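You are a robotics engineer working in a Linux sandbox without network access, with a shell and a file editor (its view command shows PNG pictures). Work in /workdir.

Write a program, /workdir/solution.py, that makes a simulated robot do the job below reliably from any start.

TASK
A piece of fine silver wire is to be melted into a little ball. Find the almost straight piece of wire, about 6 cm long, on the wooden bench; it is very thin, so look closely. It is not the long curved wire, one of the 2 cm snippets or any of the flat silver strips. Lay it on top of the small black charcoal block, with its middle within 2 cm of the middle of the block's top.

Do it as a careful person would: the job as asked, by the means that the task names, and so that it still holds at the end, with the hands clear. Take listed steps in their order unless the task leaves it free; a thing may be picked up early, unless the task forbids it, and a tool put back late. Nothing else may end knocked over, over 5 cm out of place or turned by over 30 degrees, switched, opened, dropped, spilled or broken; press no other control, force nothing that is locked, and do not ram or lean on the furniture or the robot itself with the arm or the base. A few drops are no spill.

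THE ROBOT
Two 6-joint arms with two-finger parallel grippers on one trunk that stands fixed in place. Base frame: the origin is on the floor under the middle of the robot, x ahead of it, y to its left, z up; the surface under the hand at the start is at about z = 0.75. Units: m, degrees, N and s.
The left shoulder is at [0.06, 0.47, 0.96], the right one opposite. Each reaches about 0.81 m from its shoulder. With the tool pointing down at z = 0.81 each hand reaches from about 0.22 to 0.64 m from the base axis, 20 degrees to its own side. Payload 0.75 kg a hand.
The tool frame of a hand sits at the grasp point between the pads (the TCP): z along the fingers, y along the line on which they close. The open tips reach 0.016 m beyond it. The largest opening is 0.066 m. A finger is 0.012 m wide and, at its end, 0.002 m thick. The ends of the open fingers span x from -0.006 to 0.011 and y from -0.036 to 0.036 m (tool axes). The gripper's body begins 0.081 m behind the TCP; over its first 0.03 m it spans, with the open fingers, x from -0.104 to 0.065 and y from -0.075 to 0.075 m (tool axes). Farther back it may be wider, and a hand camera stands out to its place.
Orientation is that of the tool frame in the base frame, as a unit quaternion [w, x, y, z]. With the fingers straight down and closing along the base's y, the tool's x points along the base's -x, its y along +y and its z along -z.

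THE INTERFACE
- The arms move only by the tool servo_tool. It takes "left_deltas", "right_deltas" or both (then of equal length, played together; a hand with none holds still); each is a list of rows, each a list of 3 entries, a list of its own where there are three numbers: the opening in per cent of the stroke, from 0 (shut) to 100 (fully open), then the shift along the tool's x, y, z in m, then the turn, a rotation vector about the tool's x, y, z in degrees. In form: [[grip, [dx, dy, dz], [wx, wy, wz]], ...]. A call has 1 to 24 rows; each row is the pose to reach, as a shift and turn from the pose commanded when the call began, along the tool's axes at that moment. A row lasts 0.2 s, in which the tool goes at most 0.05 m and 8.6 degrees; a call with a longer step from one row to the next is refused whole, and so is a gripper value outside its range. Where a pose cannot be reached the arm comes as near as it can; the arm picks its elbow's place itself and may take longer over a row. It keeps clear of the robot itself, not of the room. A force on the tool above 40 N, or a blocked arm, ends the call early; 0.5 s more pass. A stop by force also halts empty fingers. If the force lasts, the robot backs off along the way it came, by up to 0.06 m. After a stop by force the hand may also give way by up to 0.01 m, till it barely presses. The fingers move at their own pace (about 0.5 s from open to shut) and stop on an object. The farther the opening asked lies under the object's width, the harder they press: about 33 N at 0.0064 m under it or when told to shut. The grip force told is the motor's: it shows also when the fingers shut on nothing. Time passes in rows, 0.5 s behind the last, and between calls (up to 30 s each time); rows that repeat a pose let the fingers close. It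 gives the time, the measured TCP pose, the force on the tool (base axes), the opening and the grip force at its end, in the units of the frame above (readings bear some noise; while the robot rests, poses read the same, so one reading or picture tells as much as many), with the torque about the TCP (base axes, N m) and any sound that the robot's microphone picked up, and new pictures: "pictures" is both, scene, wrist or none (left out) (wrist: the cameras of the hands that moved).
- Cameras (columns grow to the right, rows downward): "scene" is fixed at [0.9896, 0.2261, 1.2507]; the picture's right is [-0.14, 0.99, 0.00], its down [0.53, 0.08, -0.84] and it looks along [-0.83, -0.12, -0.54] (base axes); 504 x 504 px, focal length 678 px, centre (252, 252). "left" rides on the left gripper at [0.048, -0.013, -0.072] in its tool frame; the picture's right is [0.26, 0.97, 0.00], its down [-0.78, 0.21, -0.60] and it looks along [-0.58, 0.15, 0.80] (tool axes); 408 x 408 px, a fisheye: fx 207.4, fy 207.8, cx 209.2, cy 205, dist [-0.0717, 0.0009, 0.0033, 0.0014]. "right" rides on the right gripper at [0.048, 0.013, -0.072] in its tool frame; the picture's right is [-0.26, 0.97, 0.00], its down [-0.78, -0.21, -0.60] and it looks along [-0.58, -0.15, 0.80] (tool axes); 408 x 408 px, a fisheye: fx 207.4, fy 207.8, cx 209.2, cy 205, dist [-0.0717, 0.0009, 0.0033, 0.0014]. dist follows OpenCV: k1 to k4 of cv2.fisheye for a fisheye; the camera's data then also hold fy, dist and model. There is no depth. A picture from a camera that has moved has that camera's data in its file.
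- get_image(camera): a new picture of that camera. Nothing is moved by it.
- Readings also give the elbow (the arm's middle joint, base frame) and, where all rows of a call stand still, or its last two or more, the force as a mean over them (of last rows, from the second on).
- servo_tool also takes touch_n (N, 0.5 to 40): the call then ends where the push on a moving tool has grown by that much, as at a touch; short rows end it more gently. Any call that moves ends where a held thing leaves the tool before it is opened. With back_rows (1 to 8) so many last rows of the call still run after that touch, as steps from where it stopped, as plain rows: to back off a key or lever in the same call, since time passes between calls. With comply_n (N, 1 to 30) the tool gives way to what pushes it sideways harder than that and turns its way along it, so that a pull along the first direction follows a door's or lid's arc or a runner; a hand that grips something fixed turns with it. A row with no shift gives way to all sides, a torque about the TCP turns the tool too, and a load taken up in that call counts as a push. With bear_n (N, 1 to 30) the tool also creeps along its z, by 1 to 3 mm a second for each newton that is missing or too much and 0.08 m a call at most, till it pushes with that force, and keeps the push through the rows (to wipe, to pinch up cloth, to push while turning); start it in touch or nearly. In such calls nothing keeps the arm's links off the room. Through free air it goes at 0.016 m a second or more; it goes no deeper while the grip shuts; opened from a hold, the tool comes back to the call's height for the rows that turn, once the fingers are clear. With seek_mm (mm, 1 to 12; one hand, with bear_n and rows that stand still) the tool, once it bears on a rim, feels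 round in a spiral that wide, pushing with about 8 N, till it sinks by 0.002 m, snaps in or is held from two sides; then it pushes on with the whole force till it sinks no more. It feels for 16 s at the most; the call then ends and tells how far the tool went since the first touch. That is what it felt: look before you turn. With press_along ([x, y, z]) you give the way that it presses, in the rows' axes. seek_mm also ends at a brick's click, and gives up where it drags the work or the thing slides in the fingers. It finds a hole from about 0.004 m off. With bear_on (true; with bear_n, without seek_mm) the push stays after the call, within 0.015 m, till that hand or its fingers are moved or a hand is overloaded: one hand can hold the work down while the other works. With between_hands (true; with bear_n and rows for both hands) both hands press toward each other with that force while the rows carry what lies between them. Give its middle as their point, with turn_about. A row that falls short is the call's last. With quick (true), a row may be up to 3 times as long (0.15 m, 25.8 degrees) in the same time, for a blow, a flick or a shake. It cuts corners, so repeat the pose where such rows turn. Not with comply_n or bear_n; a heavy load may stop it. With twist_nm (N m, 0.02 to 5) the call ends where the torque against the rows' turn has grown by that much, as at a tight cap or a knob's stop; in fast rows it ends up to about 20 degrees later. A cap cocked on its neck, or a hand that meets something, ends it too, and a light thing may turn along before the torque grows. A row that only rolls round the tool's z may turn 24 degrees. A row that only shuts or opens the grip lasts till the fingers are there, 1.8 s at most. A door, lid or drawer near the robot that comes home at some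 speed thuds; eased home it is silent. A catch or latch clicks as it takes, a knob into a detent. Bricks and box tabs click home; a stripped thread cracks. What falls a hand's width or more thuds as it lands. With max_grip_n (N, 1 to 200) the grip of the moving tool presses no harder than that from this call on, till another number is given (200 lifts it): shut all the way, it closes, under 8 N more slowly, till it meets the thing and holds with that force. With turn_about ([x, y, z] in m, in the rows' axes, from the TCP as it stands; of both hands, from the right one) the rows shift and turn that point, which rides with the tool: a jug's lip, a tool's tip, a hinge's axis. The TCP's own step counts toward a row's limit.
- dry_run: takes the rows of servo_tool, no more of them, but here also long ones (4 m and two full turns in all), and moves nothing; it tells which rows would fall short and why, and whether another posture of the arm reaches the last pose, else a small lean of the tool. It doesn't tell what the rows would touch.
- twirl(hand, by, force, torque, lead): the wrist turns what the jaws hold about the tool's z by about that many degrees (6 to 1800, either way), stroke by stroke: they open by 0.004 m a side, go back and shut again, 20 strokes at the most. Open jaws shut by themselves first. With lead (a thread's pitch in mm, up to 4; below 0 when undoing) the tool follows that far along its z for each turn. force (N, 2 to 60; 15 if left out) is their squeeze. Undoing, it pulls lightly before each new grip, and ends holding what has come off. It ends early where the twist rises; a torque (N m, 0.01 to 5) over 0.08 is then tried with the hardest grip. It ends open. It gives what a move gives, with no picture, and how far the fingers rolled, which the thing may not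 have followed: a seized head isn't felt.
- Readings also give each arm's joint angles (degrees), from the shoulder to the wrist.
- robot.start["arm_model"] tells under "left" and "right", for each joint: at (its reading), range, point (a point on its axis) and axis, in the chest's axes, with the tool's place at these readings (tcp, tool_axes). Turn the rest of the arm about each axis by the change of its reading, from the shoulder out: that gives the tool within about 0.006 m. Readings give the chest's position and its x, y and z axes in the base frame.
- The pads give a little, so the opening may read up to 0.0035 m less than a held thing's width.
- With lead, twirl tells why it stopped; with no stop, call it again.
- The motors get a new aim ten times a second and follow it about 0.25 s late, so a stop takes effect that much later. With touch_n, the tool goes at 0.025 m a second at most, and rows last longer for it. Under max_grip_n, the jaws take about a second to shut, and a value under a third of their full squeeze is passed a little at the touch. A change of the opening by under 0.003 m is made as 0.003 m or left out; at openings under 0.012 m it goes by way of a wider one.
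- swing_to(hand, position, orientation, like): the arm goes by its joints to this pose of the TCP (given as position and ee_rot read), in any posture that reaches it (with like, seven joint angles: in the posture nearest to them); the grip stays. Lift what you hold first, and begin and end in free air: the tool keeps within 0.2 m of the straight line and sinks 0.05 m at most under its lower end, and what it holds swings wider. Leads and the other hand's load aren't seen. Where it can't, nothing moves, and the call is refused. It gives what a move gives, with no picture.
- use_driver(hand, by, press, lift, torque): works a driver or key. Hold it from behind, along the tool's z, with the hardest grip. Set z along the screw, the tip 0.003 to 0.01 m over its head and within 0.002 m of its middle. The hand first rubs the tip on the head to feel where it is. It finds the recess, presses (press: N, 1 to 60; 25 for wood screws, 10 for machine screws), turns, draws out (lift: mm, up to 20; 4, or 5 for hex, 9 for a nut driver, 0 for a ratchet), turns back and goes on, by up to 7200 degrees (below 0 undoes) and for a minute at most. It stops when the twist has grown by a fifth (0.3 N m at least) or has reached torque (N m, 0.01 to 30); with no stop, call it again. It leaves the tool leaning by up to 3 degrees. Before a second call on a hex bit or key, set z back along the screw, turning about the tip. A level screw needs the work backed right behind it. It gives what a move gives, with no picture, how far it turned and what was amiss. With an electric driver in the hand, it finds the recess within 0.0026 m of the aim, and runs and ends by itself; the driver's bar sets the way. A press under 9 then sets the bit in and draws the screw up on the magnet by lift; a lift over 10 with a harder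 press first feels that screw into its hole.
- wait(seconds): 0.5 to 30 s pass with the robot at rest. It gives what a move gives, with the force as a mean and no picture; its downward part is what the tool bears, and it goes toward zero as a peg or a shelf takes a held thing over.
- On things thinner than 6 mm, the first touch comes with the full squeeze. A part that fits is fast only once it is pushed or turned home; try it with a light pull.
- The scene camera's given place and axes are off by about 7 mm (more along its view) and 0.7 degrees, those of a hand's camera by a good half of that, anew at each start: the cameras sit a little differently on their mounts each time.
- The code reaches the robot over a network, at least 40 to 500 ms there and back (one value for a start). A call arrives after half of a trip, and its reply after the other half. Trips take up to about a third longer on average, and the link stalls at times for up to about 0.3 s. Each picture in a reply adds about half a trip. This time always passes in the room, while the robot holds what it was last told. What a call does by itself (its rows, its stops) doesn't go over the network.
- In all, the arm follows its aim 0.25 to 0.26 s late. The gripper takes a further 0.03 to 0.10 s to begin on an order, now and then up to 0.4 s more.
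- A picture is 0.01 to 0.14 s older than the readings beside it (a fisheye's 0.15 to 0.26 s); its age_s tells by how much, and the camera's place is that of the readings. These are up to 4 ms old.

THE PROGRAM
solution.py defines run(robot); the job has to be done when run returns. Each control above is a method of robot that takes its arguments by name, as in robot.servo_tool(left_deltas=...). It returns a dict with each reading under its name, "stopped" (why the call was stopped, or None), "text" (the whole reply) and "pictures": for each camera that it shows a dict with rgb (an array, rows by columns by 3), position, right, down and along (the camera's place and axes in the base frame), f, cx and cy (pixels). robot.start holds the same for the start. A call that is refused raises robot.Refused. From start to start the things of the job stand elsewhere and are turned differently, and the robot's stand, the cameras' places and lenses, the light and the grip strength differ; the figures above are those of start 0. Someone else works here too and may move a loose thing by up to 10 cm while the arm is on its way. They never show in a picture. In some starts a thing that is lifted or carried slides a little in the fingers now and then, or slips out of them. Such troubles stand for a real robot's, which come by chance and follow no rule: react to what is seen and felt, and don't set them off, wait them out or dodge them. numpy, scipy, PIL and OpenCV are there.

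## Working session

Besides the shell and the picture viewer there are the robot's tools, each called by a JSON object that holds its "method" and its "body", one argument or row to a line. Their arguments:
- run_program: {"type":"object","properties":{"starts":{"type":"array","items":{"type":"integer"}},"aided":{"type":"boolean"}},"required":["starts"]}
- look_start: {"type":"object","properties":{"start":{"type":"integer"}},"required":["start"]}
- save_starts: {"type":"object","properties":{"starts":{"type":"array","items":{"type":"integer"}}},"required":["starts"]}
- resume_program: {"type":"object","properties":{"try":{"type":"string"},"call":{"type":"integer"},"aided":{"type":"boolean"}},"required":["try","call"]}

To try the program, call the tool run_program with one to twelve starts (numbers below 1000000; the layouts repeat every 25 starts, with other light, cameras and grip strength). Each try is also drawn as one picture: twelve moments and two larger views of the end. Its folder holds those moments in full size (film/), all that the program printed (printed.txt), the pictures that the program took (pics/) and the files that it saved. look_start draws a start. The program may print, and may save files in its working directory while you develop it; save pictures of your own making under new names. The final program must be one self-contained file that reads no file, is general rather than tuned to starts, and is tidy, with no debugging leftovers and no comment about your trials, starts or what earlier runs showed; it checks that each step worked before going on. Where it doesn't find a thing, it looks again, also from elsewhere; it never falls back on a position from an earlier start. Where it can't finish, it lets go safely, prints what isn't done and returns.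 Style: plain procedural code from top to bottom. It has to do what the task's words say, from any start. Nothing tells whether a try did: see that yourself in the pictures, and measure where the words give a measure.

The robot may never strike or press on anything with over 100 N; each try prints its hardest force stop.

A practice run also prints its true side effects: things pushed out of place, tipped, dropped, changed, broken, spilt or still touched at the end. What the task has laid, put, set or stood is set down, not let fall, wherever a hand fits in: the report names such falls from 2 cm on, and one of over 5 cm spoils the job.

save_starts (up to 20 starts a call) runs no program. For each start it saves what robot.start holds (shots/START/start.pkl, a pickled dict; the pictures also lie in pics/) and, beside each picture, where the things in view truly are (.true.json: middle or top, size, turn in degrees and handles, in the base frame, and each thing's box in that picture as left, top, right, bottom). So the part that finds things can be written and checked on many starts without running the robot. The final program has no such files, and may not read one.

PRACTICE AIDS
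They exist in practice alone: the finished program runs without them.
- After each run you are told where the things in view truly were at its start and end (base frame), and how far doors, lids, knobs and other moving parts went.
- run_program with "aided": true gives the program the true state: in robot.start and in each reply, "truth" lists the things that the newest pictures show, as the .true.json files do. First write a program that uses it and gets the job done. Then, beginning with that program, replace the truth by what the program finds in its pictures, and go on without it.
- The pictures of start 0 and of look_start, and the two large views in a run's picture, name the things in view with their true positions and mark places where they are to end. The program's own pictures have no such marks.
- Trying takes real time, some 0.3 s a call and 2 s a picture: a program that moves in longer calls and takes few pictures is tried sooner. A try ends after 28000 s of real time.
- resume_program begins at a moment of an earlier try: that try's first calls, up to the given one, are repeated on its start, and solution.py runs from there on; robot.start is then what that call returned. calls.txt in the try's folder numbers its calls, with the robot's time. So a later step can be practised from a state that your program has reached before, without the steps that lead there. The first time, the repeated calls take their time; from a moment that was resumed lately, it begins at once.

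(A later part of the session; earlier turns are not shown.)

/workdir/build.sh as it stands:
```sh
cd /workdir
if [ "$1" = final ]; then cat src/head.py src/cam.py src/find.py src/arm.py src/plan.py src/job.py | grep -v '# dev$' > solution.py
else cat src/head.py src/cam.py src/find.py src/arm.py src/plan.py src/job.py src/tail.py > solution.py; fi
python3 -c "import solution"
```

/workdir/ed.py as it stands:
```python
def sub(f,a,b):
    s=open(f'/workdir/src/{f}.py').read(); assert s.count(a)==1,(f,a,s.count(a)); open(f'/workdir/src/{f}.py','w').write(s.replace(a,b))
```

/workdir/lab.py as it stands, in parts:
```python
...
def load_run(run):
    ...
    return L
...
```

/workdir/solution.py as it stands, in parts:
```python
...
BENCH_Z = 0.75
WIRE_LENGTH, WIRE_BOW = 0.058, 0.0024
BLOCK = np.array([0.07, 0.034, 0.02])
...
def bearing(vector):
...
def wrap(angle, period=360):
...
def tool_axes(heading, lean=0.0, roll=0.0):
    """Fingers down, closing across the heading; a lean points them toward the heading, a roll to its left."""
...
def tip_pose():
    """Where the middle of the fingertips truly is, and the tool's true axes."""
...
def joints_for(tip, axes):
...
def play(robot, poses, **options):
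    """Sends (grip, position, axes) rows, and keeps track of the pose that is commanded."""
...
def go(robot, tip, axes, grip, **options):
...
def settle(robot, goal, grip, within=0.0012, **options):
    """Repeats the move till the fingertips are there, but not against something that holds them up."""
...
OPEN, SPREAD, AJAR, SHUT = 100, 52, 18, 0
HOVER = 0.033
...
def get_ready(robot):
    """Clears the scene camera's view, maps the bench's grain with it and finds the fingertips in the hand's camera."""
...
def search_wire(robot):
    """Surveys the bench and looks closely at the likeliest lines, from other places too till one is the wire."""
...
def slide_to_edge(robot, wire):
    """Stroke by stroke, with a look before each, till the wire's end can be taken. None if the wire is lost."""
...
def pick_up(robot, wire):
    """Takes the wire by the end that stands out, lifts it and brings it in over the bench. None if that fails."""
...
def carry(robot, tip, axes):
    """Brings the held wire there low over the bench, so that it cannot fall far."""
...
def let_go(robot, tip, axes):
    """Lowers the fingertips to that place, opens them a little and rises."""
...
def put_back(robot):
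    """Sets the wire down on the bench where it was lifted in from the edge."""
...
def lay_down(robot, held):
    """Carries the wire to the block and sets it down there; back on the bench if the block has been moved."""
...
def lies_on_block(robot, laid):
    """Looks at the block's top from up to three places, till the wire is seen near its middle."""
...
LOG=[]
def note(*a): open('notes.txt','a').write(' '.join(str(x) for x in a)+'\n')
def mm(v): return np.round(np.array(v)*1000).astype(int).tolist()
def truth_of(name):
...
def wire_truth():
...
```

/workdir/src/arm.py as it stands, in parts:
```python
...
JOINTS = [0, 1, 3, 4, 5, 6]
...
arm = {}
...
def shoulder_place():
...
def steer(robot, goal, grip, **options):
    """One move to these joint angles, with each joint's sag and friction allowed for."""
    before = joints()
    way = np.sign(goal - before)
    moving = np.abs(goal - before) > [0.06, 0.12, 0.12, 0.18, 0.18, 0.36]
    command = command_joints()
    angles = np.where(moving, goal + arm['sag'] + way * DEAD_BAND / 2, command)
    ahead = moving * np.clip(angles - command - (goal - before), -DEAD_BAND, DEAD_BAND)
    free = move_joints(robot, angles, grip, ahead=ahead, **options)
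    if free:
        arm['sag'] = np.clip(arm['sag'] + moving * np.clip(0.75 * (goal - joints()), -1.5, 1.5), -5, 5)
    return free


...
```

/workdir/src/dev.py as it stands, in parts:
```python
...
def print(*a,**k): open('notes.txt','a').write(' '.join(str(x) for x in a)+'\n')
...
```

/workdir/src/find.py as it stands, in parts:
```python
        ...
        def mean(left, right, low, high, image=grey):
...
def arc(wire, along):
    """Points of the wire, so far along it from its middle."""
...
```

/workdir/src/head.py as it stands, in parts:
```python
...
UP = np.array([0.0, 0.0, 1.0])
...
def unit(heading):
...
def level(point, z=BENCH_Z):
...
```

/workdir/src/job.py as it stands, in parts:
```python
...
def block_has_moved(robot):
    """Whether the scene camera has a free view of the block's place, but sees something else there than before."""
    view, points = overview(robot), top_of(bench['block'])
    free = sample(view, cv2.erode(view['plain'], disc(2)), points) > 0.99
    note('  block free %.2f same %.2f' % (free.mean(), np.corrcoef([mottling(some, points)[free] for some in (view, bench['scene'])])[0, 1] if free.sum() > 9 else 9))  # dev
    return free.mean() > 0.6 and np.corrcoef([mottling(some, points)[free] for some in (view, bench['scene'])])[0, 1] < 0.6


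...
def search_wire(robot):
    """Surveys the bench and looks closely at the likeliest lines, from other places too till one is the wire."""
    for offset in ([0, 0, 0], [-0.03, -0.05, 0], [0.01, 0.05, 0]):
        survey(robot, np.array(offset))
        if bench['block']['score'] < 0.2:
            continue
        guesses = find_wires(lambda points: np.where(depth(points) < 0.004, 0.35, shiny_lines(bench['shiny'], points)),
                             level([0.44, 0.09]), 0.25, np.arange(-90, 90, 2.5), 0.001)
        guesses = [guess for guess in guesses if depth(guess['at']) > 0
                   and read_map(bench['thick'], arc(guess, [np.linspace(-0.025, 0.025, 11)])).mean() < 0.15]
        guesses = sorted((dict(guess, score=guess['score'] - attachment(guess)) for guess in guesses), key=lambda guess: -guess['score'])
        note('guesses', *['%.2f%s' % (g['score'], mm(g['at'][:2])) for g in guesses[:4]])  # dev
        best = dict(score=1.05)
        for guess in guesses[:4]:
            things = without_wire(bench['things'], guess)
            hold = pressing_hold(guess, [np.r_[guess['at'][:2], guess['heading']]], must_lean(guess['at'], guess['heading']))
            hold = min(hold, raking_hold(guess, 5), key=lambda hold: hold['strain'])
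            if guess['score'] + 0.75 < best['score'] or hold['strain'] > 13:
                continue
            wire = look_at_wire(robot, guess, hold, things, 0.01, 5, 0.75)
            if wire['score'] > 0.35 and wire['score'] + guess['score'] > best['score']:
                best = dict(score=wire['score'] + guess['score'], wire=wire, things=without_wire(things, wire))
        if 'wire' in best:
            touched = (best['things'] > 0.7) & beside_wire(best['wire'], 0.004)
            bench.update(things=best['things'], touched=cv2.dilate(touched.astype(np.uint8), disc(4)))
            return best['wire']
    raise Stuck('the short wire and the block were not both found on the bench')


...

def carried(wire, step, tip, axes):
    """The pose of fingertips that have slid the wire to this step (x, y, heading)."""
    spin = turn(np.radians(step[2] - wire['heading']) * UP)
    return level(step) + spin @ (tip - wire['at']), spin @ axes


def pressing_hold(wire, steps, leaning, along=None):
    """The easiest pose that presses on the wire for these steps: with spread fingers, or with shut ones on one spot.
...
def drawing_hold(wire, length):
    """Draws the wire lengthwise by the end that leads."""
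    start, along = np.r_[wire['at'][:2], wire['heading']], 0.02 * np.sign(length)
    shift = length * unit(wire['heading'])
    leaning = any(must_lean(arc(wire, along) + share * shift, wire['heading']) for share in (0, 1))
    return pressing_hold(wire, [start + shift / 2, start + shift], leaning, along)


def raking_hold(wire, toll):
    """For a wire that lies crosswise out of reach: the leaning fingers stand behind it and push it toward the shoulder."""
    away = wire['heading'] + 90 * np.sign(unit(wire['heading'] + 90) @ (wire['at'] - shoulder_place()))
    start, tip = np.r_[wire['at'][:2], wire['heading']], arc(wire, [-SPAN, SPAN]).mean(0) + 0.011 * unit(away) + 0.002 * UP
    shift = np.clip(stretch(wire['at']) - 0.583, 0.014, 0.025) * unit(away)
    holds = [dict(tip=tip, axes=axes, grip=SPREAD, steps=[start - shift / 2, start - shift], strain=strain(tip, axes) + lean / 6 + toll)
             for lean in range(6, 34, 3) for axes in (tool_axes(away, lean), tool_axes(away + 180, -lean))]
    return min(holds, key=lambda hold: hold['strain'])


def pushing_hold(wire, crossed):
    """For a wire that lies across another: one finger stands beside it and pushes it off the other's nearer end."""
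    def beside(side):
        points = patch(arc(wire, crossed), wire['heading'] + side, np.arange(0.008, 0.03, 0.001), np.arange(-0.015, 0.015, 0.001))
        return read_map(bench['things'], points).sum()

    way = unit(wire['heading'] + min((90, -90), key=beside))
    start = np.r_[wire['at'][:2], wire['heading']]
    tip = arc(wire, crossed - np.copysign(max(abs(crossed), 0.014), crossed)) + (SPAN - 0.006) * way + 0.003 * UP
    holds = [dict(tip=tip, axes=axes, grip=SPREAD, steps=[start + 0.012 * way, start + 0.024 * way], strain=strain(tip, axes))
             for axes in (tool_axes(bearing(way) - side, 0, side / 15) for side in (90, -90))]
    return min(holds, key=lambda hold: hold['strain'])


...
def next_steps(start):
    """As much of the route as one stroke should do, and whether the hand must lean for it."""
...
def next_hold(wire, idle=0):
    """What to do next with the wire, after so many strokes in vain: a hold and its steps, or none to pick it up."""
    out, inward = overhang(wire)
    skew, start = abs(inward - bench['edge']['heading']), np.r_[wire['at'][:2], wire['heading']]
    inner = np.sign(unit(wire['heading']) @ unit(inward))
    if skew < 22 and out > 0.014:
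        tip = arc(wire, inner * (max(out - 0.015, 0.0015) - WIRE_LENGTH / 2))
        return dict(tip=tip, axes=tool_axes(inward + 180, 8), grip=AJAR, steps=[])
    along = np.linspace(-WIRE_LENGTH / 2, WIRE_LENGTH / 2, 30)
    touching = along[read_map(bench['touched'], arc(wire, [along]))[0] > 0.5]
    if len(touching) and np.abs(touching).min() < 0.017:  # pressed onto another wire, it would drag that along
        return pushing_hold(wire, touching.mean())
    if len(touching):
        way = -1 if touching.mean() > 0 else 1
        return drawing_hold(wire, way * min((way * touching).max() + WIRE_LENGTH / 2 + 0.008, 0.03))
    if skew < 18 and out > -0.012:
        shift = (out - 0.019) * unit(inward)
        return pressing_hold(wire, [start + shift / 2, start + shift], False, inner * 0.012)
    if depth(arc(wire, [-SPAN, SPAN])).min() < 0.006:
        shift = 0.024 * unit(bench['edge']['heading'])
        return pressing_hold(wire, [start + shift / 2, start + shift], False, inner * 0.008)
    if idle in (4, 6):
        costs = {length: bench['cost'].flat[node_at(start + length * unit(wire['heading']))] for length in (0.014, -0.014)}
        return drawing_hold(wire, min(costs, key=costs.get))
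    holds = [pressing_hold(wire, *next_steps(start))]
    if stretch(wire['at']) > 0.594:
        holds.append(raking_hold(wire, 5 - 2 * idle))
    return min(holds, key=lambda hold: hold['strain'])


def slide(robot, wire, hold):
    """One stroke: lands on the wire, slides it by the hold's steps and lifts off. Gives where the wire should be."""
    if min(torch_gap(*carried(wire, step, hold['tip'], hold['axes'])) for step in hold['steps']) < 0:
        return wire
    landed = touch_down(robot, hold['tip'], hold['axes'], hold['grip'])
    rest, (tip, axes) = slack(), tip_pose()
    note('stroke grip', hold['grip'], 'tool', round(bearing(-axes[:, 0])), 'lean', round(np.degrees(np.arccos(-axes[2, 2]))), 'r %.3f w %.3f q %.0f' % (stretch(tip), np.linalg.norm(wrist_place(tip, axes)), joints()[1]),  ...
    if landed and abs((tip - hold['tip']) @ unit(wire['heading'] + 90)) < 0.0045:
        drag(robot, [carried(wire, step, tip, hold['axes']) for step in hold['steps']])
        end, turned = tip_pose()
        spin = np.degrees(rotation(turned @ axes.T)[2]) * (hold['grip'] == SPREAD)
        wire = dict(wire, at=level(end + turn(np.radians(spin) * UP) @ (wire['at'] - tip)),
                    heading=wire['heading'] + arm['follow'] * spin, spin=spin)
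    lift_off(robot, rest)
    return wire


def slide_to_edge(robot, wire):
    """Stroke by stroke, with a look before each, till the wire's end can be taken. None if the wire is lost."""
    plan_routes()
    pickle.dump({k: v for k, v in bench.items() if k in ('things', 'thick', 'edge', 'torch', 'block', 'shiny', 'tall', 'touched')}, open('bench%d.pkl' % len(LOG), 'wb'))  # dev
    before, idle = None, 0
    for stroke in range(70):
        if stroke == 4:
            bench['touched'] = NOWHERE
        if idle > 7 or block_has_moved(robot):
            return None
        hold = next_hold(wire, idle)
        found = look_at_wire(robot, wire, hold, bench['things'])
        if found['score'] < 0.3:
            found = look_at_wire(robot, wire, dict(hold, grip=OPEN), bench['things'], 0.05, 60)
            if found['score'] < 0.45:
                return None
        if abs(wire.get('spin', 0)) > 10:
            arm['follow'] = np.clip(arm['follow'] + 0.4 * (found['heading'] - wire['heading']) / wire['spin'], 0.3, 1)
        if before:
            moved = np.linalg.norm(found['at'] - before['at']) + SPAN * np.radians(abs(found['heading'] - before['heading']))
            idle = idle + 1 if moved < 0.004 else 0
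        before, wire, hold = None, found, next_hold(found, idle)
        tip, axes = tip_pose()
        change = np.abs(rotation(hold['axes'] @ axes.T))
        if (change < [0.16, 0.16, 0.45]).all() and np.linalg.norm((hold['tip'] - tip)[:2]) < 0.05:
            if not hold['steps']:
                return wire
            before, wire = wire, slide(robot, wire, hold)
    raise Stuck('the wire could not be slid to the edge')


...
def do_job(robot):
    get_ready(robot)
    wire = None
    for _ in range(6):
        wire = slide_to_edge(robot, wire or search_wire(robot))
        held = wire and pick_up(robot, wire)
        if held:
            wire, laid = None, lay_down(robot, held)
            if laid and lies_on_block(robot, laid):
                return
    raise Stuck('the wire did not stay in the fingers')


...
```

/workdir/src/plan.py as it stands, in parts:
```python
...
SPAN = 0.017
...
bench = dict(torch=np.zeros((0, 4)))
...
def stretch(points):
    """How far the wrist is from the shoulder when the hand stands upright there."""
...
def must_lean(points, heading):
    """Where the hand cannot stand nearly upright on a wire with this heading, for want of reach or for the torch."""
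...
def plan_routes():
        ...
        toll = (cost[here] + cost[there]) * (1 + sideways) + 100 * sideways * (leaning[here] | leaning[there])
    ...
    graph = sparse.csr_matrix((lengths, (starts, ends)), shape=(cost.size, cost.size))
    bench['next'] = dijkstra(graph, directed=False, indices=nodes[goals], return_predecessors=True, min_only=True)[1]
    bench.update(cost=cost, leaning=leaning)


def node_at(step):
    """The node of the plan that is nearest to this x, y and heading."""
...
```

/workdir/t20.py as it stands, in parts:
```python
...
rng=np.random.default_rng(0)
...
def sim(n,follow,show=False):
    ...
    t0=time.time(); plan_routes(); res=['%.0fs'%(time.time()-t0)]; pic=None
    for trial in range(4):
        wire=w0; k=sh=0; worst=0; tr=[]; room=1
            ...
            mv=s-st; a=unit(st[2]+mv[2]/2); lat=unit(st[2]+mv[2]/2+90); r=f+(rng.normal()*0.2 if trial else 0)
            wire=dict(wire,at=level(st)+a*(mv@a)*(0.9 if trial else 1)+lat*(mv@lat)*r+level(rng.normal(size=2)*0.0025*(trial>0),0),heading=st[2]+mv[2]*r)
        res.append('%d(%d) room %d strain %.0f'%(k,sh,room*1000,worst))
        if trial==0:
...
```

```bash
cd /workdir && cat > t43.py <<'E'
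exec(open('lab.py').read())
L=load_run(sys.argv[1])
for i in range(int(sys.argv[2]),int(sys.argv[3])):
    r=L[i]
    if r.get('left_position') is not None:
        t=[l for l in r['text'].split('\n') if not l.startswith(('left_','right_','chest','clock','left joints','right joints'))]
        print(i,np.round(np.array(r['left_position'])*1000).astype(int),np.array(r['left_joint angles'])[JOINTS],r['left_finger_gap'],np.round(r['left_contact_force']).astype(int),' '.join(t)[:150])
E
python3 - <<'E'
exec(open('/workdir/lab.py').read().replace("src/","/workdir/src/")) if 0 else None
E
python3 t43.py 062_start47 60 700 | grep -E " 0.03[34]" | sed -n 30,48p;  python3 t43.py 062_start109 73 79; python3 t43.py 062_start22 217 223
```

```text
94 [522 141 774] [  35.7   55.4   55.6   -0.8   67.1 -156.3] 0.0339 [-5  4  4] 
95 [520 143 774] [  35.8   55.4   55.7   -1.2   67.8 -155.6] 0.0339 [ 17 -11  -7] 
96 [515 146 766] [  35.9   55.8   56.5   -1.2   67.8 -155.4] 0.0339 [-22  15  11] 
97 [515 146 765] [  35.9   55.8   56.5   -1.2   67.9 -155.4] 0.0339 [-14  10  11] 
98 [510 136 766] [  37.1   55.8   56.6   -1.4   67.3 -155.1] 0.0345 [10 -2  9] 
100 [503 120 765] [  38.8   57.6   52.9   -1.5   69.7 -153.6] 0.0345 [-20  26  11] 
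101 [503 119 765] [  38.8   57.7   52.8   -1.4   69.8 -153.6] 0.0345 [-14  13   7] 
102 [505 118 776] [  38.8   56.4   53.3   -1.4   69.9 -153.6] 0.0339 [ 15 -12  -8] 
157 [516 201 794] [  27.9   44.8   72.7    8.1   60.2 -149.2] 0.0339 [ 4 -1 -9] 
158 [508 183 798] [  32.9   48.1   65.2   -0.9   68.4 -139. ] 0.0339 [-20  14   2] 
160 [523 181 773] [  32.3   52.4   61.9   -1.    66.2 -137.6] 0.0339 [-19  11   5] 
161 [523 182 766] [  32.2   53.2   61.7   -1.    65.7 -137.2] 0.0342 [-22  14   8] 
162 [524 182 766] [  32.2   53.2   61.6   -1.    65.6 -137.1] 0.0342 [-11   7  12] 
163 [522 176 766] [  32.7   53.7   60.6   -0.7   66.4 -159.8] 0.0345 [-14  11  12] 
164 [523 163 766] [  33.8   55.5   57.    -0.6   68.1 -159.1] 0.0345 [-19  17  11] 
165 [520 143 766] [  35.6   57.6   52.8   -0.6   70.3 -157.6] 0.0345 [-20  18  11] 
166 [520 143 766] [  35.6   57.8   52.4   -0.6   70.6 -157.6] 0.0342 [-12   8  10] 
167 [523 141 776] [  35.6   56.8   52.5   -0.5   70.4 -157.7] 0.0339 [ 23 -16  -7] 
169 [524 142 795] [  35.4   55.7   50.7   -0.5   73.7 -157.9] 0.0339 [-3  2 -8] 
73 [523  67 773] [34.2 50.8 73.  40.5 34.2 24.5] 0.0 [-9  8 12] 
74 [519  72 772] [34.2 49.6 76.1 42.7 31.9 22.2] 0.0 [ 16 -14   8] 
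75 [514  81 772] [33.6 48.2 79.1 44.9 31.2 18.7] 0.0 [ 17 -19   9] 
76 [509  93 772] [32.7 46.7 82.1 46.5 31.2 15.5] 0.0 [ 15 -18  11] 
77 [510  90 776] [32.8 46.6 81.8 47.4 31.2 14.8] 0.0 [ 2 -2  0] stops so far: 1, the hardest at 40 N stopped in row 3 (left hand): the force on the tool passed its limit at 40 N (the readings are from after the sto
78 [515  87 796] [32.7 44.5 81.9 47.3 31.6 14.9] 0.0 [10 -6 -8] stops so far: 1, the hardest at 40 N
217 [488  41 764] [  41.1   61.1   47.6   13.6   63.5 -150.6] 0.0 [-22  19   9] 
218 [488  41 764] [  41.1   61.2   47.3   13.6   63.6 -150.6] 0.0 [-22  18  10] 
219 [487  37 764] [  41.4   61.3   47.1   13.6   63.4 -148.8] 0.0 [-6 11 11] 
220 [475  25 764] [  43.    61.6   46.5   13.6   63.8 -147.8] 0.0 [10 -3 11] 
221 [474  19 764] [  43.6   62.9   43.8   13.1   65.2 -146.6] 0.0 [ 19 -20   0] stops so far: 1, the hardest at 40 N stopped in row 5 (left hand): the force on the tool passed its limit at 40 N (the readings are from after the sto
222 [474  19 764] [  43.5   62.9   43.9   13.4   65.2 -146.7] 0.0 [ 15 -15   4] stops so far: 1, the hardest at 40 N
```

```bash
cd /workdir && python3 t43.py 062_start47 170 700 | grep -E " 0.03[34]" | head -24 | cut -c1-260
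```

```text
170 [511 148 799] [  35.7   51.8   57.8   -0.5   70.8 -154.5] 0.0339 [ 26 -18  -5] 
172 [521 147 775] [  35.3   56.1   54.2   -0.6   70.  -158.2] 0.0339 [-22  15   4] 
173 [522 146 774] [  35.2   56.3   53.8   -0.5   70.  -158.2] 0.0339 [-19  12   4] 
174 [521 146 766] [  35.2   57.2   53.7   -0.5   69.6 -158.7] 0.0339 [-8  6 10] 
175 [521 146 766] [  35.3   57.2   53.7   -0.6   69.5 -158.6] 0.0339 [-5  3 12] 
176 [516 135 766] [  36.5   58.5   51.    -0.5   71.5 -156.1] 0.0345 [-20  19  11] 
177 [513 129 766] [  37.2   58.8   50.4   -0.5   71.8 -155.5] 0.0345 [-19  19  11] 
178 [508 117 766] [  38.4   59.6   48.9   -0.6   72.5 -154.8] 0.0345 [-18  19  12] 
179 [508 117 766] [  38.4   59.7   48.6   -0.6   72.8 -154.7] 0.0342 [-10   8   9] 
180 [510 115 774] [  38.4   58.8   48.7   -0.6   72.7 -154.7] 0.0339 [ 20 -16  -7] 
392 [496  61 942] [  30.4   48.9   45.4   42.2   81.5 -158.1] 0.0339 [-3  1 -9] 
393 [498  60 955] [  36.    60.1   14.1   22.1   99.7 -152.3] 0.0339 [-8  6  1] left hand out of reach, approached as far as the arm can: row 5 (row 5: the arm is stretched; short by 0.004 m and 3.0 degrees)
394 [494  53 968] [  44.4   49.1   30.9   -1.5   88.2 -158.7] 0.0339 [ 9 -9 -3] 
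395 [462  28 841] [  48.2   47.9   58.    -1.9   60.7 -156.1] 0.0339 [ 8 -7  5] 
397 [476  40 830] [  46.9   49.4   57.1   -3.2   60.7 -152.1] 0.0339 [-18  18   2] 
399 [485  41 794] [  46.5   51.9   60.1   -4.5   52.9 -150.5] 0.0339 [ 4 -4  6] 
400 [486  42 783] [  46.4   53.    60.1   -5.1   51.9 -148.5] 0.0339 [-7  8  5] 
401 [482  46 771] [  46.4   54.4   59.4   -5.1   53.2 -146.9] 0.0339 [-18  20   4] 
402 [486  44 769] [  46.3   54.9   59.    -5.1   52.  -145.2] 0.0339 [-18  18   5] 
403 [487  48 768] [  46.1   55.    58.8   -5.2   53.  -144.7] 0.0339 [-15  15   4] 
404 [488  44 769] [  46.2   55.2   58.2   -5.1   52.7 -144.8] 0.0339 [-7  8  4] 
405 [488  43 766] [  46.3   55.7   58.2   -5.2   51.9 -144.7] 0.0339 [-7  8  6] 
406 [494  41 778] [  46.    54.5   58.2   -5.2   51.8 -144.6] 0.0339 [ 13 -14  -7] 
408 [504  35 799] [  45.7   53.8   55.7   -5.    52.7 -144.7] 0.0339 [ 5 -5 -7] 
```

```bash
cd /workdir && cat ed.py && python3 - <<'E'
from ed import sub
sub('job','''def raking_hold(wire, toll):
    """For a wire that lies crosswise out of reach: the leaning fingers stand behind it and push it toward the shoulder."""
    away = wire['heading'] + 90 * np.sign(unit(wire['heading'] + 90) @ (wire['at'] - shoulder_place()))
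    start, tip = np.r_[wire['at'][:2], wire['heading']], arc(wire, [-SPAN, SPAN]).mean(0) + 0.011 * unit(away) + 0.002 * UP
    shift = np.clip(stretch(wire['at']) - 0.583, 0.014, 0.025) * unit(away)
''','''def far_side(wire):
    """The heading across the wire that leads away from the shoulder."""
    return wire['heading'] + 90 * np.sign(unit(wire['heading'] + 90) @ (wire['at'] - shoulder_place()))


def rake_to_freedom(wire):
    """How far the wire has to be raked, over free wood, to where the hand can stand upright on it; 0 if it cannot."""
    lengths = np.arange(0, 0.028, 0.003)
    nodes = [node_at(as_step(wire) - length * unit(far_side(wire))) for length in lengths]
    cost, leaning, to_go = (bench[name].flat[nodes] for name in ('cost', 'leaning', 'to go'))
    fit = ~leaning & (np.maximum.accumulate(cost) < cost[0] + 4) & (to_go < to_go[0] - 150)
    return lengths[fit][:3].max() + 0.005 if leaning[0] and fit.any() else 0


def raking_hold(wire, length, toll):
    """For a wire that lies crosswise out of reach: the leaning fingers stand behind it and push it toward the shoulder."""
    away, start = far_side(wire), as_step(wire)
    tip, shift = arc(wire, [-SPAN, SPAN]).mean(0) + 0.011 * unit(away) + 0.002 * UP, length * unit(away)
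''')
sub('job','''def carried(wire, step, tip, axes):''','''def as_step(wire):
    return np.r_[wire['at'][:2], wire['heading']]


def carried(wire, step, tip, axes):''')
sub('job','''            hold = pressing_hold(guess, [np.r_[guess['at'][:2], guess['heading']]], must_lean(guess['at'], guess['heading']))
            hold = min(hold, raking_hold(guess, 5), key=lambda hold: hold['strain'])''','''            hold = pressing_hold(guess, [as_step(guess)], must_lean(guess['at'], guess['heading']))
            hold = min(hold, raking_hold(guess, 0, 5), key=lambda hold: hold['strain'])''')
sub('job','''    start, along = np.r_[wire['at'][:2], wire['heading']], 0.02''','''    start, along = as_step(wire), 0.02''')
sub('job','''    start = np.r_[wire['at'][:2], wire['heading']]
    tip = arc''','''    start = as_step(wire)
    tip = arc''')
sub('job','''bench['edge']['heading']), np.r_[wire['at'][:2], wire['heading']]''','''bench['edge']['heading']), as_step(wire)''')
sub('job','''    holds = [pressing_hold(wire, *next_steps(start))]
    if stretch(wire['at']) > 0.594:
        holds.append(raking_hold(wire, 5 - 2 * idle))
''','''    holds, excess = [pressing_hold(wire, *next_steps(start))], stretch(wire['at']) - 0.583
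    if rake_to_freedom(wire):
        holds.append(raking_hold(wire, max(rake_to_freedom(wire), 0.014), 2 * idle - 1.5))
    elif excess > 0.011:
        holds.append(raking_hold(wire, np.clip(excess, 0.014, 0.025), 5 - 2 * idle))
''')
sub('plan','''    bench['next'] = dijkstra(graph, directed=False, indices=nodes[goals], return_predecessors=True, min_only=True)[1]
    bench.update(cost=cost, leaning=leaning)''','''    to_go, ahead, _ = dijkstra(graph, directed=False, indices=nodes[goals], return_predecessors=True, min_only=True)
    bench.update({'cost': cost, 'leaning': leaning, 'to go': to_go, 'next': ahead})''')
sub('arm','''    if free:
        arm['sag'] = np.clip''','''    if free and 'out of reach' not in arm['reply']['text']:
        arm['sag'] = np.clip''')
sub('job','''free.mean() > 0.6 and''','''free.mean() > 0.75 and''')
# hysteresis
sub('job','''        before, wire, hold = None, found, next_hold(found, idle)
''','''        hold = shifted(hold, wire, found) if wavered and hold['steps'] else next_hold(found, idle)
        before, wire, wavered = None, found, not wavered
''')
sub('job','''            before, wire = wire, slide(robot, wire, hold)''','''            before, wire, wavered = wire, slide(robot, wire, hold), False''')
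sub('job','''    before, idle = None, 0
''','''    before, idle, wavered = None, 0, False
''')
sub('job','''def slide(robot, wire, hold):''','''def shifted(hold, wire, found):
    """The same hold, for the wire where it has now been found."""
    tip, axes = carried(wire, as_step(found), hold['tip'], hold['axes'])
    return dict(hold, tip=tip, axes=axes, steps=[step + as_step(found) - as_step(wire) for step in hold['steps']])


def slide(robot, wire, hold):''')
s=open('t20.py').read()
s=s.replace("""            wire=dict(wire,at=level(st)+a*""","""            if h['grip']==0 and trial: r=0; mv[2]=0; st=st+[0,0,rng.normal()*4]; mv=mv*max(1-0.003/(np.linalg.norm(mv)+1e-6),0)
            if h['grip']==52 and -h['axes'][2,2]<0.995: r=1-0.004/np.linalg.norm(mv); rk+=1
            wire=dict(wire,at=level(st)+a*""").replace("k=sh=0","k=sh=rk=0").replace("'%d(%d) room %d strain %.0f'%(k,sh,","'%d(%d,%d) room %d strain %.0f'%(k,sh,rk,").replace("range(4):","range(6):")
open('t20.py','w').write(s)
E
python3 t20.py 22; time python3 t20.py 0 8 9 59 84 133 33 34 20 11
```

```text
def sub(f,a,b):
    s=open(f'/workdir/src/{f}.py').read(); assert s.count(a)==1,(f,a,s.count(a)); open(f'/workdir/src/{f}.py','w').write(s.replace(a,b))
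[512 210 -66] 52 torch 37 tool 24 lean 0 room 21 strain 0.1 [517, 196, -92]
[517 196 -92] 52 torch 20 tool -1 lean 0 room 20 strain 0.0 [517, 150, -98]
[517 150 -98] 52 torch 7 tool 172 lean 1 room 7 strain 5.0 [513, 119, -105]
[ 513  119 -105] 0 torch 16 tool -170 lean 15 room 16 strain 2.9 [503, 91, -105]
[ 503   91 -105] 0 torch 11 tool -170 lean 1 room 11 strain 4.9 [490, 55, -105]
[ 490   55 -105] 52 torch 18 tool 165 lean 12 room 17 strain 1.7 [476, 58, -105]
[ 480   57 -105] 52 torch 22 tool 165 lean 1 room 21 strain 2.9 [473, 55, -96]
[473  55 -96] 52 torch 28 tool 174 lean 0 room 21 strain 2.3 [471, 55, -69]
[471  55 -69] 52 torch 36 tool -159 lean 0 room 22 strain 1.5 [458, 68, -58]
[458  68 -58] 52 torch 31 tool -148 lean 0 room 31 strain 0.4 [454, 72, -30]
[454  72 -30] 52 torch 35 tool 59 lean 0 room 35 strain 0.2 [450, 72, -2]
[450  72  -2] 52 torch 41 tool 88 lean 0 room 41 strain 0.2 [406, 72, 0]
[406  72   0] 52 torch 50 tool -89 lean 0 room 21 strain 0.2 [361, 72, 0]
[361  72   0] 52 torch 50 tool -89 lean 0 room 21 strain 0.2 [316, 72, 0]
[316  72   0] 52 torch 50 tool -89 lean 0 room 21 strain 0.2 [280, 72, 0]
[280  72   0] 0 torch 50 tool -89 lean 0 room 21 strain 0.2 [261, 72, 0]
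22 ['8s', '16(6,1) room 7 strain 5', '32(22,1) room 2 strain 8', '32(19,0) room 5 strain 7', '28(18,1) room 5 strain 7', '30(20,1) room 6 strain 7', '32(19,1) room 5 strain 7']
0 ['8s', '12(3,0) room 21 strain 2', '27(13,0) room 20 strain 2', '22(12,0) room 21 strain 2', '20(9,0) room 21 strain 2', '26(17,0) room 19 strain 2', '18(7,0) room 21 strain 2']
9 ['8s', '13(5,0) room 13 strain 2', '37(27,0) room 10 strain 2', '23(15,0) room 11 strain 2', '23(14,0) room 18 strain 2', '25(16,0) room 13 strain 2', '24(15,0) room 12 strain 2']
8 ['6s', '11(2,0) room 21 strain 3', '22(9,0) room 18 strain 3', '20(9,1) room 18 strain 5', '21(9,0) room 21 strain 3', '23(11,1) room 17 strain 5', '22(13,0) room 19 strain 3']
59 ['9s', '13(7,0) room 21 strain 2', '29(21,0) room 13 strain 2', '30(22,0) room 13 strain 2', '33(23,0) room 11 strain 2', '26(17,0) room 19 strain 2', '29(22,0) room 18 strain 2']
84 ['6s', '12(7,0) room 12 strain 4', '38(29,0) room 14 strain 2', '25(17,0) room 13 strain 2', '27(20,0) room 12 strain 2', '32(22,0) room 12 strain 2', '30(22,0) room 12 strain 2']
33 ['5s', '13(8,0) room 16 strain 5', '46(38,1) room 17 strain 5', '32(25,0) room 19 strain 5', '35(28,1) room 17 strain 6', '37(27,0) room 15 strain 5', '41(29,1) room 20 strain 5']
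133 ['7s', '15(7,0) room 15 strain 2', '36(30,0) room 17 strain 3', '46(39,0) room 16 strain 4', '38(28,0) room 12 strain 3', '51(41,0) room 13 strain 3', '39(31,0) room 21 strain 3']
34 ['8s', '13(7,0) room 18 strain 2', '28(20,0) room 13 strain 2', '27(21,0) room 12 strain 2', '24(15,0) room 14 strain 2', '27(19,0) room 13 strain 2', '28(19,0) room 15 strain 2']
20 ['8s', '10(4,0) room 15 strain 1', '15(10,0) room 21 strain 1', '19(13,0) room 15 strain 1', '23(16,0) room 12 strain 2', '20(13,0) room 13 strain 2', '20(14,0) room 13 strain 2']
11 ['7s', '10(7,0) room 20 strain 2', '26(23,0) room 18 strain 3', '28(24,0) room 17 strain 3', '23(21,0) room 18 strain 2', '24(22,0) room 18 strain 2', '23(20,0) room 17 strain 3']
real	0m53.892s
user	1m27.095s
sys	0m6.581s
```

```bash
cd /workdir && python3 - <<'E'
from ed import sub
sub('job','''    """The easiest pose that holds the wire level, its middle over the block's and the fingertips just above the top."""
    along, poses = held['along'], []
    down = UP - along[2] * along
''','''    """The easiest pose with the wire's middle over the block's, and its free end and the fingertips just above the top."""
    along, poses = held['middle'] + WIRE_LENGTH / 2 * held['along'], []
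    along /= np.linalg.norm(along)
    down = UP - along[2] * along
''')
sub('job','''BENCH_Z + BLOCK[2] + 0.003 + 0.006 * abs(axes[2, 1]))''','''BENCH_Z + BLOCK[2] + 0.002 + 0.006 * np.abs(axes[2, :2]).sum())''')
sub('job','''    """Lowers the fingertips to that place, opens them a little and rises."""
    settle(robot, joints_for(tip, axes), SHUT, step=0.004)
    note('down', mm(tip_pose()[0] - tip), wire_truth())  # dev
''','''    """Lowers the fingertips to that place and, if they get there, opens them a little and rises."""
    for _ in range(3):
        settle(robot, joints_for(tip, axes), SHUT, step=0.004)
        note('down', mm(tip_pose()[0] - tip), wire_truth())  # dev
        if np.linalg.norm(tip_pose()[0] - tip) < 0.007:
            break
        go(robot, level(tip, BENCH_Z + HOVER), axes, SHUT, step=0.006)
    else:
        return False
''')
sub('job','''    go(robot, tip + 0.03 * UP, axes, AJAR, hold=2)
''','''    go(robot, tip + 0.03 * UP, axes, AJAR, hold=2)
    return True
''')
sub('job','''    if not block:
        put_back(robot)
        return None
    bench['block'], tip = block, level(block['at'] - axes @ held['middle'], tip[2])
    carry(robot, tip, axes)
    let_go(robot, tip, axes)
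    return dict(at=block['at'] + BLOCK[2] * UP, heading=bearing(axes @ held['along']))
''','''    if block:
        bench['block'], tip = block, level(block['at'] - axes @ held['middle'], tip[2])
        carry(robot, tip, axes)
        if let_go(robot, tip, axes):
            return dict(at=block['at'] + BLOCK[2] * UP, heading=bearing(axes @ held['along']))
    put_back(robot)
    return None
''')
sub('job','''    let_go(robot, level(tip, BENCH_Z + 0.003), axes)
''','''    if not let_go(robot, level(tip, BENCH_Z + 0.003), axes):
        play(robot, [(AJAR,) + arm['command']] * 3, max_grip_n=200)
        arm['holding'] = False
''')
E
cat > src/exp_pinch2.py <<'E'

VARIANTS=[(8,6,0,18),(8,200,0.3,18),(12,6,0,18),(8,2,0,7)]
def real_run(robot):
    get_ready(robot)
    wire=search_wire(robot)
    if np.linalg.norm(bench['block']['at'][:2]-[0.458,0.131])<0.01 or np.linalg.norm(wire['at'][:2]-[0.52,0.035])<0.01:
        for _ in range(4):
            wire = slide_to_edge(robot, wire or search_wire(robot))
            held = wire and pick_up(robot, wire)
            if held:
                wire, laid = None, lay_down(robot, held)
                if laid and lies_on_block(robot, laid):
                    return
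        return
    rng=np.random.default_rng(int(robot.start['left_position'][0]*1e4)); k=rng.integers(4); n0=None
    while True:
        wire=slide_to_edge(robot,wire)
        if not wire: note('PX lost'); return
        n0=n0 or len(LOG)
        off=level(np.array(truth_of('short silver wire')['centre'])-wire['at'],0); ex=bench['edge']['at'].ravel()[0]; y0=wire['at'][1]
        def now():
            t=truth_of('short silver wire'); h=wrap(t['yaw']+23.5 if t['tilt']<90 else t['yaw']-23.5,180)
            return np.array(t['centre'])-off,h,t['tilt']
        hold=next_hold(wire); settle(robot, joints_for(hold['tip'] + 0.008 * UP, hold['axes']), AJAR, step=0.008)
        while True:
            if len(LOG)>n0+300:
                go(robot,tip_pose()[0]+0.04*UP,axes,AJAR,step=0.006); return
            k+=1; d,f,g,pre=VARIANTS[k%4]
            c,h,_=now()
            tip=level(c-(0.024+rng.uniform(-0.0015,0.0015))*unit(h)+rng.uniform(-0.0015,0.0015)*unit(h+90),BENCH_Z-d/1000)
            tip[0]=min(tip[0],ex-0.013)
            axes=tool_axes(180+0.8*h+rng.uniform(-3,3),8)
            go(robot,tip,axes,AJAR,step=0.006,max_grip_n=200)
            if np.abs(tip_pose()[0]-tip).max()>0.002: go(robot,tip,axes,pre,step=0.006)
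            elif pre!=18: play(robot,[(pre,)+arm['command']])
            c0,h0,t0=now(); p0=tip_pose()[0]
            play(robot,[(g,)+arm['command']]*2,max_grip_n=f)
            c1,h1,t1=now(); t,a=tip_pose(); F=arm['reply']['left_finger_force']
            note('PX',k%4,'depth %.1f %.1f along %.1f side %.1f F %.1f gap %.1f xy %.1f z %d tilt %d %d h %d %d'%((BENCH_Z-p0[2])*1000,(BENCH_Z-t[2])*1000,(c0-t)@unit(h0)*1000,(c0-t)@unit(h0+90)*1000,F,arm['reply']['left_finger_gap']*1000,np.linalg.norm((c1-c0)[:2])*1000,round((c1[2]-0.75)*1000),t0,t1,h0,h1))
            if abs(c1[2]-0.75)>0.04 or np.linalg.norm(c1-c0)>0.04:
                note('PX SHOT',k%4,mm(c1))
                if c1[2]<0.7: return
            if c1[2]>0.756 or abs(h1)>25 or c1[0]>ex+0.02:
                go(robot, level(t, BENCH_Z + 0.008), a, g, step=0.005); go(robot, level(t+[0.05,0,0], BENCH_Z + 0.008), a, g, step=0.01)
                arm['holding']=True; let_go(robot,level(t+[0.05,0,0], BENCH_Z + 0.003),a)
                c,h,_=now(); wire=dict(wire,at=level(c),heading=h); break
            if F>1.2 and (abs(c1[0]-ex-0.009)>0.002 or abs(c1[1]-y0)>0.015):
                go(robot,t+[ex+0.009-c1[0],0.5*(y0-c1[1]),0],a,g,step=0.004)
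            play(robot,[(AJAR,)+arm['command']],max_grip_n=200)
            c2,h2,_=now()
            if c2[2]<0.7: note('PX LOST ON OPENING',mm(c1),h1,mm(c2)); return
E
sh build.sh && cat src/exp_pinch2.py >> solution.py && python3 -c "import solution" && python3 t20.py 9 22
```

```text
9 ['8s', '13(5,0) room 13 strain 2', '37(27,0) room 10 strain 2', '23(15,0) room 11 strain 2', '23(14,0) room 18 strain 2', '25(16,0) room 13 strain 2', '24(15,0) room 12 strain 2']
22 ['9s', '16(6,1) room 7 strain 5', '32(22,1) room 2 strain 8', '32(19,0) room 5 strain 7', '28(18,1) room 5 strain 7', '30(20,1) room 6 strain 7', '32(19,1) room 5 strain 7']
```

{"method": "run_program", "body": {
  "starts": [22,47,72,109,1,2,3,7,10,14,16,21],
  "aided": true
}}

```text
start 22: the program ran to its end; ended at 575 s after 343 calls; force stops 4, the hardest at 40 N; side effects: none; picture: runs/065_start22/film.png
truly, at the start (base frame, m): short silver wire middle [0.514, 0.208, 0.75], turned -90.0 degrees; charcoal block middle [0.458, 0.131, 0.76], turned -42.0 degrees; long silver offcut middle [0.38, 0.331, 0.75], turned -90.0 degrees; short silver offcut middle [0.394, 0.328, 0.75], turned -90.0 degrees; silver bezel strip middle [0.328, 0.304, 0.751], turned -90.0 degrees; brass tweezers middle [0.44, 0.321, 0.755], turned 46.0 degrees; brass tweezers arm middle [0.439, 0.327, 0.755], turned to -0.0 degrees (shut 0.0, open 4.0); first silver bezel strip bend middle [0.336, 0.286, 0.75], turned to 0.0 degrees (shut 0.0, open 80.0); second silver bezel strip bend middle [0.345, 0.27, 0.75], turned to 0.0 degrees (shut 0.0, open 80.0); third silver bezel strip bend middle [0.352, 0.254, 0.751], turned to 0.0 degrees (shut 0.0, open 80.0); soldering pick middle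 [0.434, 0.277, 0.754], turned 43.0 degrees; fourth silver bezel strip bend middle [0.358, 0.241, 0.752], turned to 0.0 degrees (shut 0.0, open 80.0); silver star plate middle [0.487, 0.276, 0.75], turned -90.0 degrees; silver star plate middle [0.464, 0.243, 0.75], turned -90.0 degrees; third hand jaw middle [0.58, 0.439, 0.826], turned to -0.0 degrees (shut 0.0, open 10.0); steel bench block middle [0.35, -0.2, 0.76], turned -86.0 degrees
truly, at the end (base frame, m): short silver wire middle [0.454, 0.131, 0.77], turned 159.0 degrees; charcoal block middle [0.456, 0.131, 0.76], turned -43.0 degrees; second long silver wire bend middle [0.414, 0.129, 0.75], turned to 0.0 degrees (shut 0.0, open 80.0); thin silver offcut middle [0.447, 0.186, 0.75], turned -90.0 degrees; first long silver wire bend middle [0.417, 0.164, 0.75], turned to 0.0 degrees (shut 0.0, open 80.0); third long silver wire bend middle [0.393, 0.101, 0.75], turned to 0.0 degrees (shut 0.0, open 80.0); butane blowtorch middle [0.585, 0.041, 0.821], turned -90.0 degrees; white stone middle [0.47, 0.213, 0.751], turned -90.0 degrees; red stone middle [0.475, 0.214, 0.752], turned -60.0 degrees; silver star plate middle [0.47, 0.215, 0.75], turned -90.0 degrees; torch igniter button middle [0.585, 0.025, 0.897], slid to -0.0 (shut 0.0, open 0.005); opal stone middle [0.468, 0.237, 0.751], turned -90.0 degrees; torch gas knob middle [0.585, 0.0, 0.875], turned to 0.0 degrees (shut 0.0, open 120.0); purple stone middle [0.466, 0.242, 0.752], turned -90.0 degrees; silver star plate middle [0.464, 0.243, 0.75], turned -90.0 degrees; opal stone middle [0.468, 0.248, 0.751], turned -90.0 degrees
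truly, parts that move: brass tweezers arm turns from 0 (shut) to 4 (open) degrees: -0 at the start, -0 to -0 on the way, -0 at the end; first silver bezel strip bend turns from 0 (shut) to 80 (open) degrees: 0 at the start, 0 to 0 on the way, 0 at the end; second silver bezel strip bend turns from 0 (shut) to 80 (open) degrees: 0 at the start, 0 to 0 on the way, 0 at the end; third silver bezel strip bend turns from 0 (shut) to 80 (open) degrees: 0 at the start, 0 to 0 on the way, 0 at the end; fourth silver bezel strip bend turns from 0 (shut) to 80 (open) degrees: 0 at the start, 0 to 0 on the way, 0 at the end; third hand jaw turns from 0 (shut) to 10 (open) degrees: -0 at the start, -0 to -0 on the way, -0 at the end; torch igniter button slides from 0 (shut) to 5 (open) mm: -0 at the start, -0 to -0 on the way, -0 at the end; torch gas knob turns from 0 (shut) to 120 (open) degrees: 0 at the start, 0 to 0 on the way, 0 at the end

start 47: the program ran to its end; ended at 683 s after 360 calls; force stops 1, the hardest at 40 N; side effects: none; picture: runs/065_start47/film.png
truly, at the start (base frame, m): short silver wire middle [0.514, 0.209, 0.75], turned -90.0 degrees; charcoal block middle [0.458, 0.131, 0.76], turned -42.0 degrees; third hand jaw middle [0.58, 0.439, 0.826], turned to -0.0 degrees (shut 0.0, open 10.0); third hand arm middle [0.59, 0.401, 0.818], turned to 0.0 degrees (shut -25.0, open 50.0); third hand swivel middle [0.61, 0.371, 0.818], turned to 0.0 degrees (shut -80.0, open 80.0); brass tweezers arm middle [0.439, 0.327, 0.755], turned to -0.0 degrees (shut 0.0, open 4.0); brass tweezers middle [0.44, 0.321, 0.755], turned 46.0 degrees; short silver offcut middle [0.394, 0.328, 0.75], turned -90.0 degrees; long silver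 offcut middle [0.38, 0.331, 0.75], turned -90.0 degrees; silver star plate middle [0.486, 0.276, 0.75], turned -90.0 degrees; third long silver wire bend middle [0.394, 0.1, 0.75], turned to -0.0 degrees (shut 0.0, open 80.0); soldering pick middle [0.434, 0.277, 0.754], turned 43.0 degrees; third hand stand middle [0.61, 0.372, 0.781], turned -90.0 degrees; silver star plate middle [0.464, 0.244, 0.75], turned -90.0 degrees; steel bench block middle [0.35, -0.2, 0.76], turned -86.0 degrees; soldering block middle [0.408, 0.556, 0.786], turned -69.0 degrees
truly, at the end (base frame, m): short silver wire middle [0.455, 0.126, 0.77], turned -23.0 degrees; charcoal block middle [0.454, 0.13, 0.76], turned -46.0 degrees; second long silver wire bend middle [0.412, 0.13, 0.75], turned to 0.0 degrees (shut 0.0, open 80.0); third long silver wire bend middle [0.392, 0.101, 0.75], turned to 0.0 degrees (shut 0.0, open 80.0); first long silver wire bend middle [0.416, 0.165, 0.75], turned to 0.0 degrees (shut 0.0, open 80.0); thin silver offcut middle [0.447, 0.186, 0.75], turned -90.0 degrees; butane blowtorch middle [0.585, 0.041, 0.821], turned -90.0 degrees; white stone middle [0.47, 0.213, 0.751], turned -90.0 degrees; red stone middle [0.475, 0.214, 0.752], turned -60.0 degrees; blue stone middle [0.468, 0.215, 0.751], turned -90.0 degrees; silver star plate middle [0.47, 0.215, 0.75], turned -90.0 degrees; long silver wire middle [0.401, 0.197, 0.75], turned -90.0 degrees; torch igniter button middle [0.585, 0.025, 0.897], slid to -0.0 (shut 0.0, open 0.005); torch gas knob middle [0.585, 0.0, 0.875], turned to 0.0 degrees (shut 0.0, open 120.0); silver star plate middle [0.464, 0.244, 0.75], turned -90.0 degrees; soldering pick middle [0.434, 0.277, 0.754], turned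 43.0 degrees
truly, parts that move: third hand jaw turns from 0 (shut) to 10 (open) degrees: -0 at the start, -0 to -0 on the way, -0 at the end; third hand arm turns from -25 (shut) to 50 (open) degrees: 0 at the start, 0 to 0 on the way, 0 at the end; third hand swivel turns from -80 (shut) to 80 (open) degrees: 0 at the start, 0 to 0 on the way, 0 at the end; brass tweezers arm turns from 0 (shut) to 4 (open) degrees: -0 at the start, -0 to -0 on the way, -0 at the end; third long silver wire bend turns from 0 (shut) to 80 (open) degrees: -0 at the start, -0 to -0 on the way, 0 at the end; first silver bezel strip bend turns from 0 (shut) to 80 (open) degrees: 0 at the start, 0 to 0 on the way, 0 at the end; second silver bezel strip bend turns from 0 (shut) to 80 (open) degrees: 0 at the start, 0 to 0 on the way, 0 at the end; torch igniter button slides from 0 (shut) to 5 (open) mm: -0 at the start, -0 to -0 on the way, -0 at the end

start 72: the program crashed; ended at 735 s after 435 calls; force stops 7, the hardest at 40 N; side effects: none; picture: runs/065_start72/film.png
truly, at the start (base frame, m): short silver wire middle [0.514, 0.209, 0.75], turned -90.0 degrees; charcoal block middle [0.458, 0.131, 0.76], turned -42.0 degrees; soldering block middle [0.408, 0.556, 0.786], turned -69.0 degrees; steel bench block middle [0.35, -0.2, 0.76], turned -86.0 degrees; third hand jaw middle [0.58, 0.439, 0.826], turned to -0.0 degrees (shut 0.0, open 10.0); soldering board middle [0.451, 0.565, 0.771], turned -90.0 degrees; long silver offcut middle [0.38, 0.331, 0.75], turned -90.0 degrees; third hand arm middle [0.59, 0.401, 0.818], turned to 0.0 degrees (shut -25.0, open 50.0); short silver offcut middle [0.394, 0.328, 0.75], turned -90.0 degrees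; brass tweezers arm middle [0.439, 0.327, 0.755], turned to -0.0 degrees (shut 0.0, open 4.0); brass tweezers middle [0.44, 0.321, 0.755], turned 46.0 degrees; wire rack middle [0.443, 0.577, 0.757], turned -90.0 degrees; silver bezel strip middle [0.328, 0.304, 0.751], turned -90.0 degrees; first silver bezel strip bend middle [0.336, 0.286, 0.75], turned to 0.0 degrees (shut 0.0, open 80.0); narrow silver ring middle [0.515, -0.08, 0.756], turned -90.0 degrees; blackened silver ring middle [0.51, -0.112, 0.757], turned -90.0 degrees
truly, at the end (base frame, m): charcoal block middle [0.474, 0.072, 0.76], turned -57.0 degrees; third hand swivel middle [0.61, 0.371, 0.818], turned to 0.0 degrees (shut -80.0, open 80.0); third hand stand middle [0.61, 0.372, 0.781], turned -90.0 degrees; third hand arm middle [0.59, 0.401, 0.818], turned to 0.0 degrees (shut -25.0, open 50.0); white stone middle [0.49, 0.281, 0.751], turned -90.0 degrees; pink stone middle [0.489, 0.275, 0.752], turned -90.0 degrees; white stone middle [0.49, 0.269, 0.751], turned -90.0 degrees; silver star plate middle [0.486, 0.276, 0.75], turned -90.0 degrees; steel heat shield middle [0.711, 0.345, 0.785], turned -90.0 degrees; silver star plate middle [0.464, 0.244, 0.75], turned -90.0 degrees; third hand jaw middle [0.58, 0.439, 0.826], turned to -0.0 degrees (shut 0.0, open 10.0); silver star plate middle [0.47, 0.215, 0.75], turned -90.0 degrees; lilac case lid middle [0.728, 0.197, 0.822], turned to -0.0 degrees (shut 0.0, open 105.0); lilac case middle [0.728, 0.197, 0.784], turned -90.0 degrees; brass tweezers arm middle [0.439, 0.327, 0.755], turned to -0.0 degrees (shut 0.0, open 4.0); brass tweezers middle [0.44, 0.321, 0.755], turned 46.0 degrees
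truly, parts that move: third hand jaw turns from 0 (shut) to 10 (open) degrees: -0 at the start, -0 to -0 on the way, -0 at the end; third hand arm turns from -25 (shut) to 50 (open) degrees: 0 at the start, 0 to 0 on the way, 0 at the end; brass tweezers arm turns from 0 (shut) to 4 (open) degrees: -0 at the start, -0 to -0 on the way, -0 at the end; first silver bezel strip bend turns from 0 (shut) to 80 (open) degrees: 0 at the start, 0 to 0 on the way, 0 at the end; second silver bezel strip bend turns from 0 (shut) to 80 (open) degrees: 0 at the start, 0 to 0 on the way, 0 at the end; torch igniter button slides from 0 (shut) to 5 (open) mm: -0 at the start, -0 to -0 on the way, -0 at the end; torch gas knob turns from 0 (shut) to 120 (open) degrees: 0 at the start, 0 to 0 on the way, 0 at the end; fourth silver bezel strip bend turns from 0 (shut) to 80 (open) degrees: 0 at the start, 0 to 0 on the way, 0 at the end
Traceback (most recent call last):
  File "solution.py", line 1472, in run
    try: real_run(Spy(robot))
         ~~~~~~~~^^^^^^^^^^^^
  File "solution.py", line 1482, in real_run
    wire = slide_to_edge(robot, wire or search_wire(robot))
                                        ~~~~~~~~~~~^^^^^^^
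  File "solution.py", line 1049, in search_wire
    raise Stuck('the short wire and the block were not both found on the bench')
<run_path>.Stuck: the short wire and the block were not both found on the bench

start 109: the program ran to its end; ended at 536 s after 322 calls; force stops 1, the hardest at 40 N; side effects: none; picture: runs/065_start109/film.png
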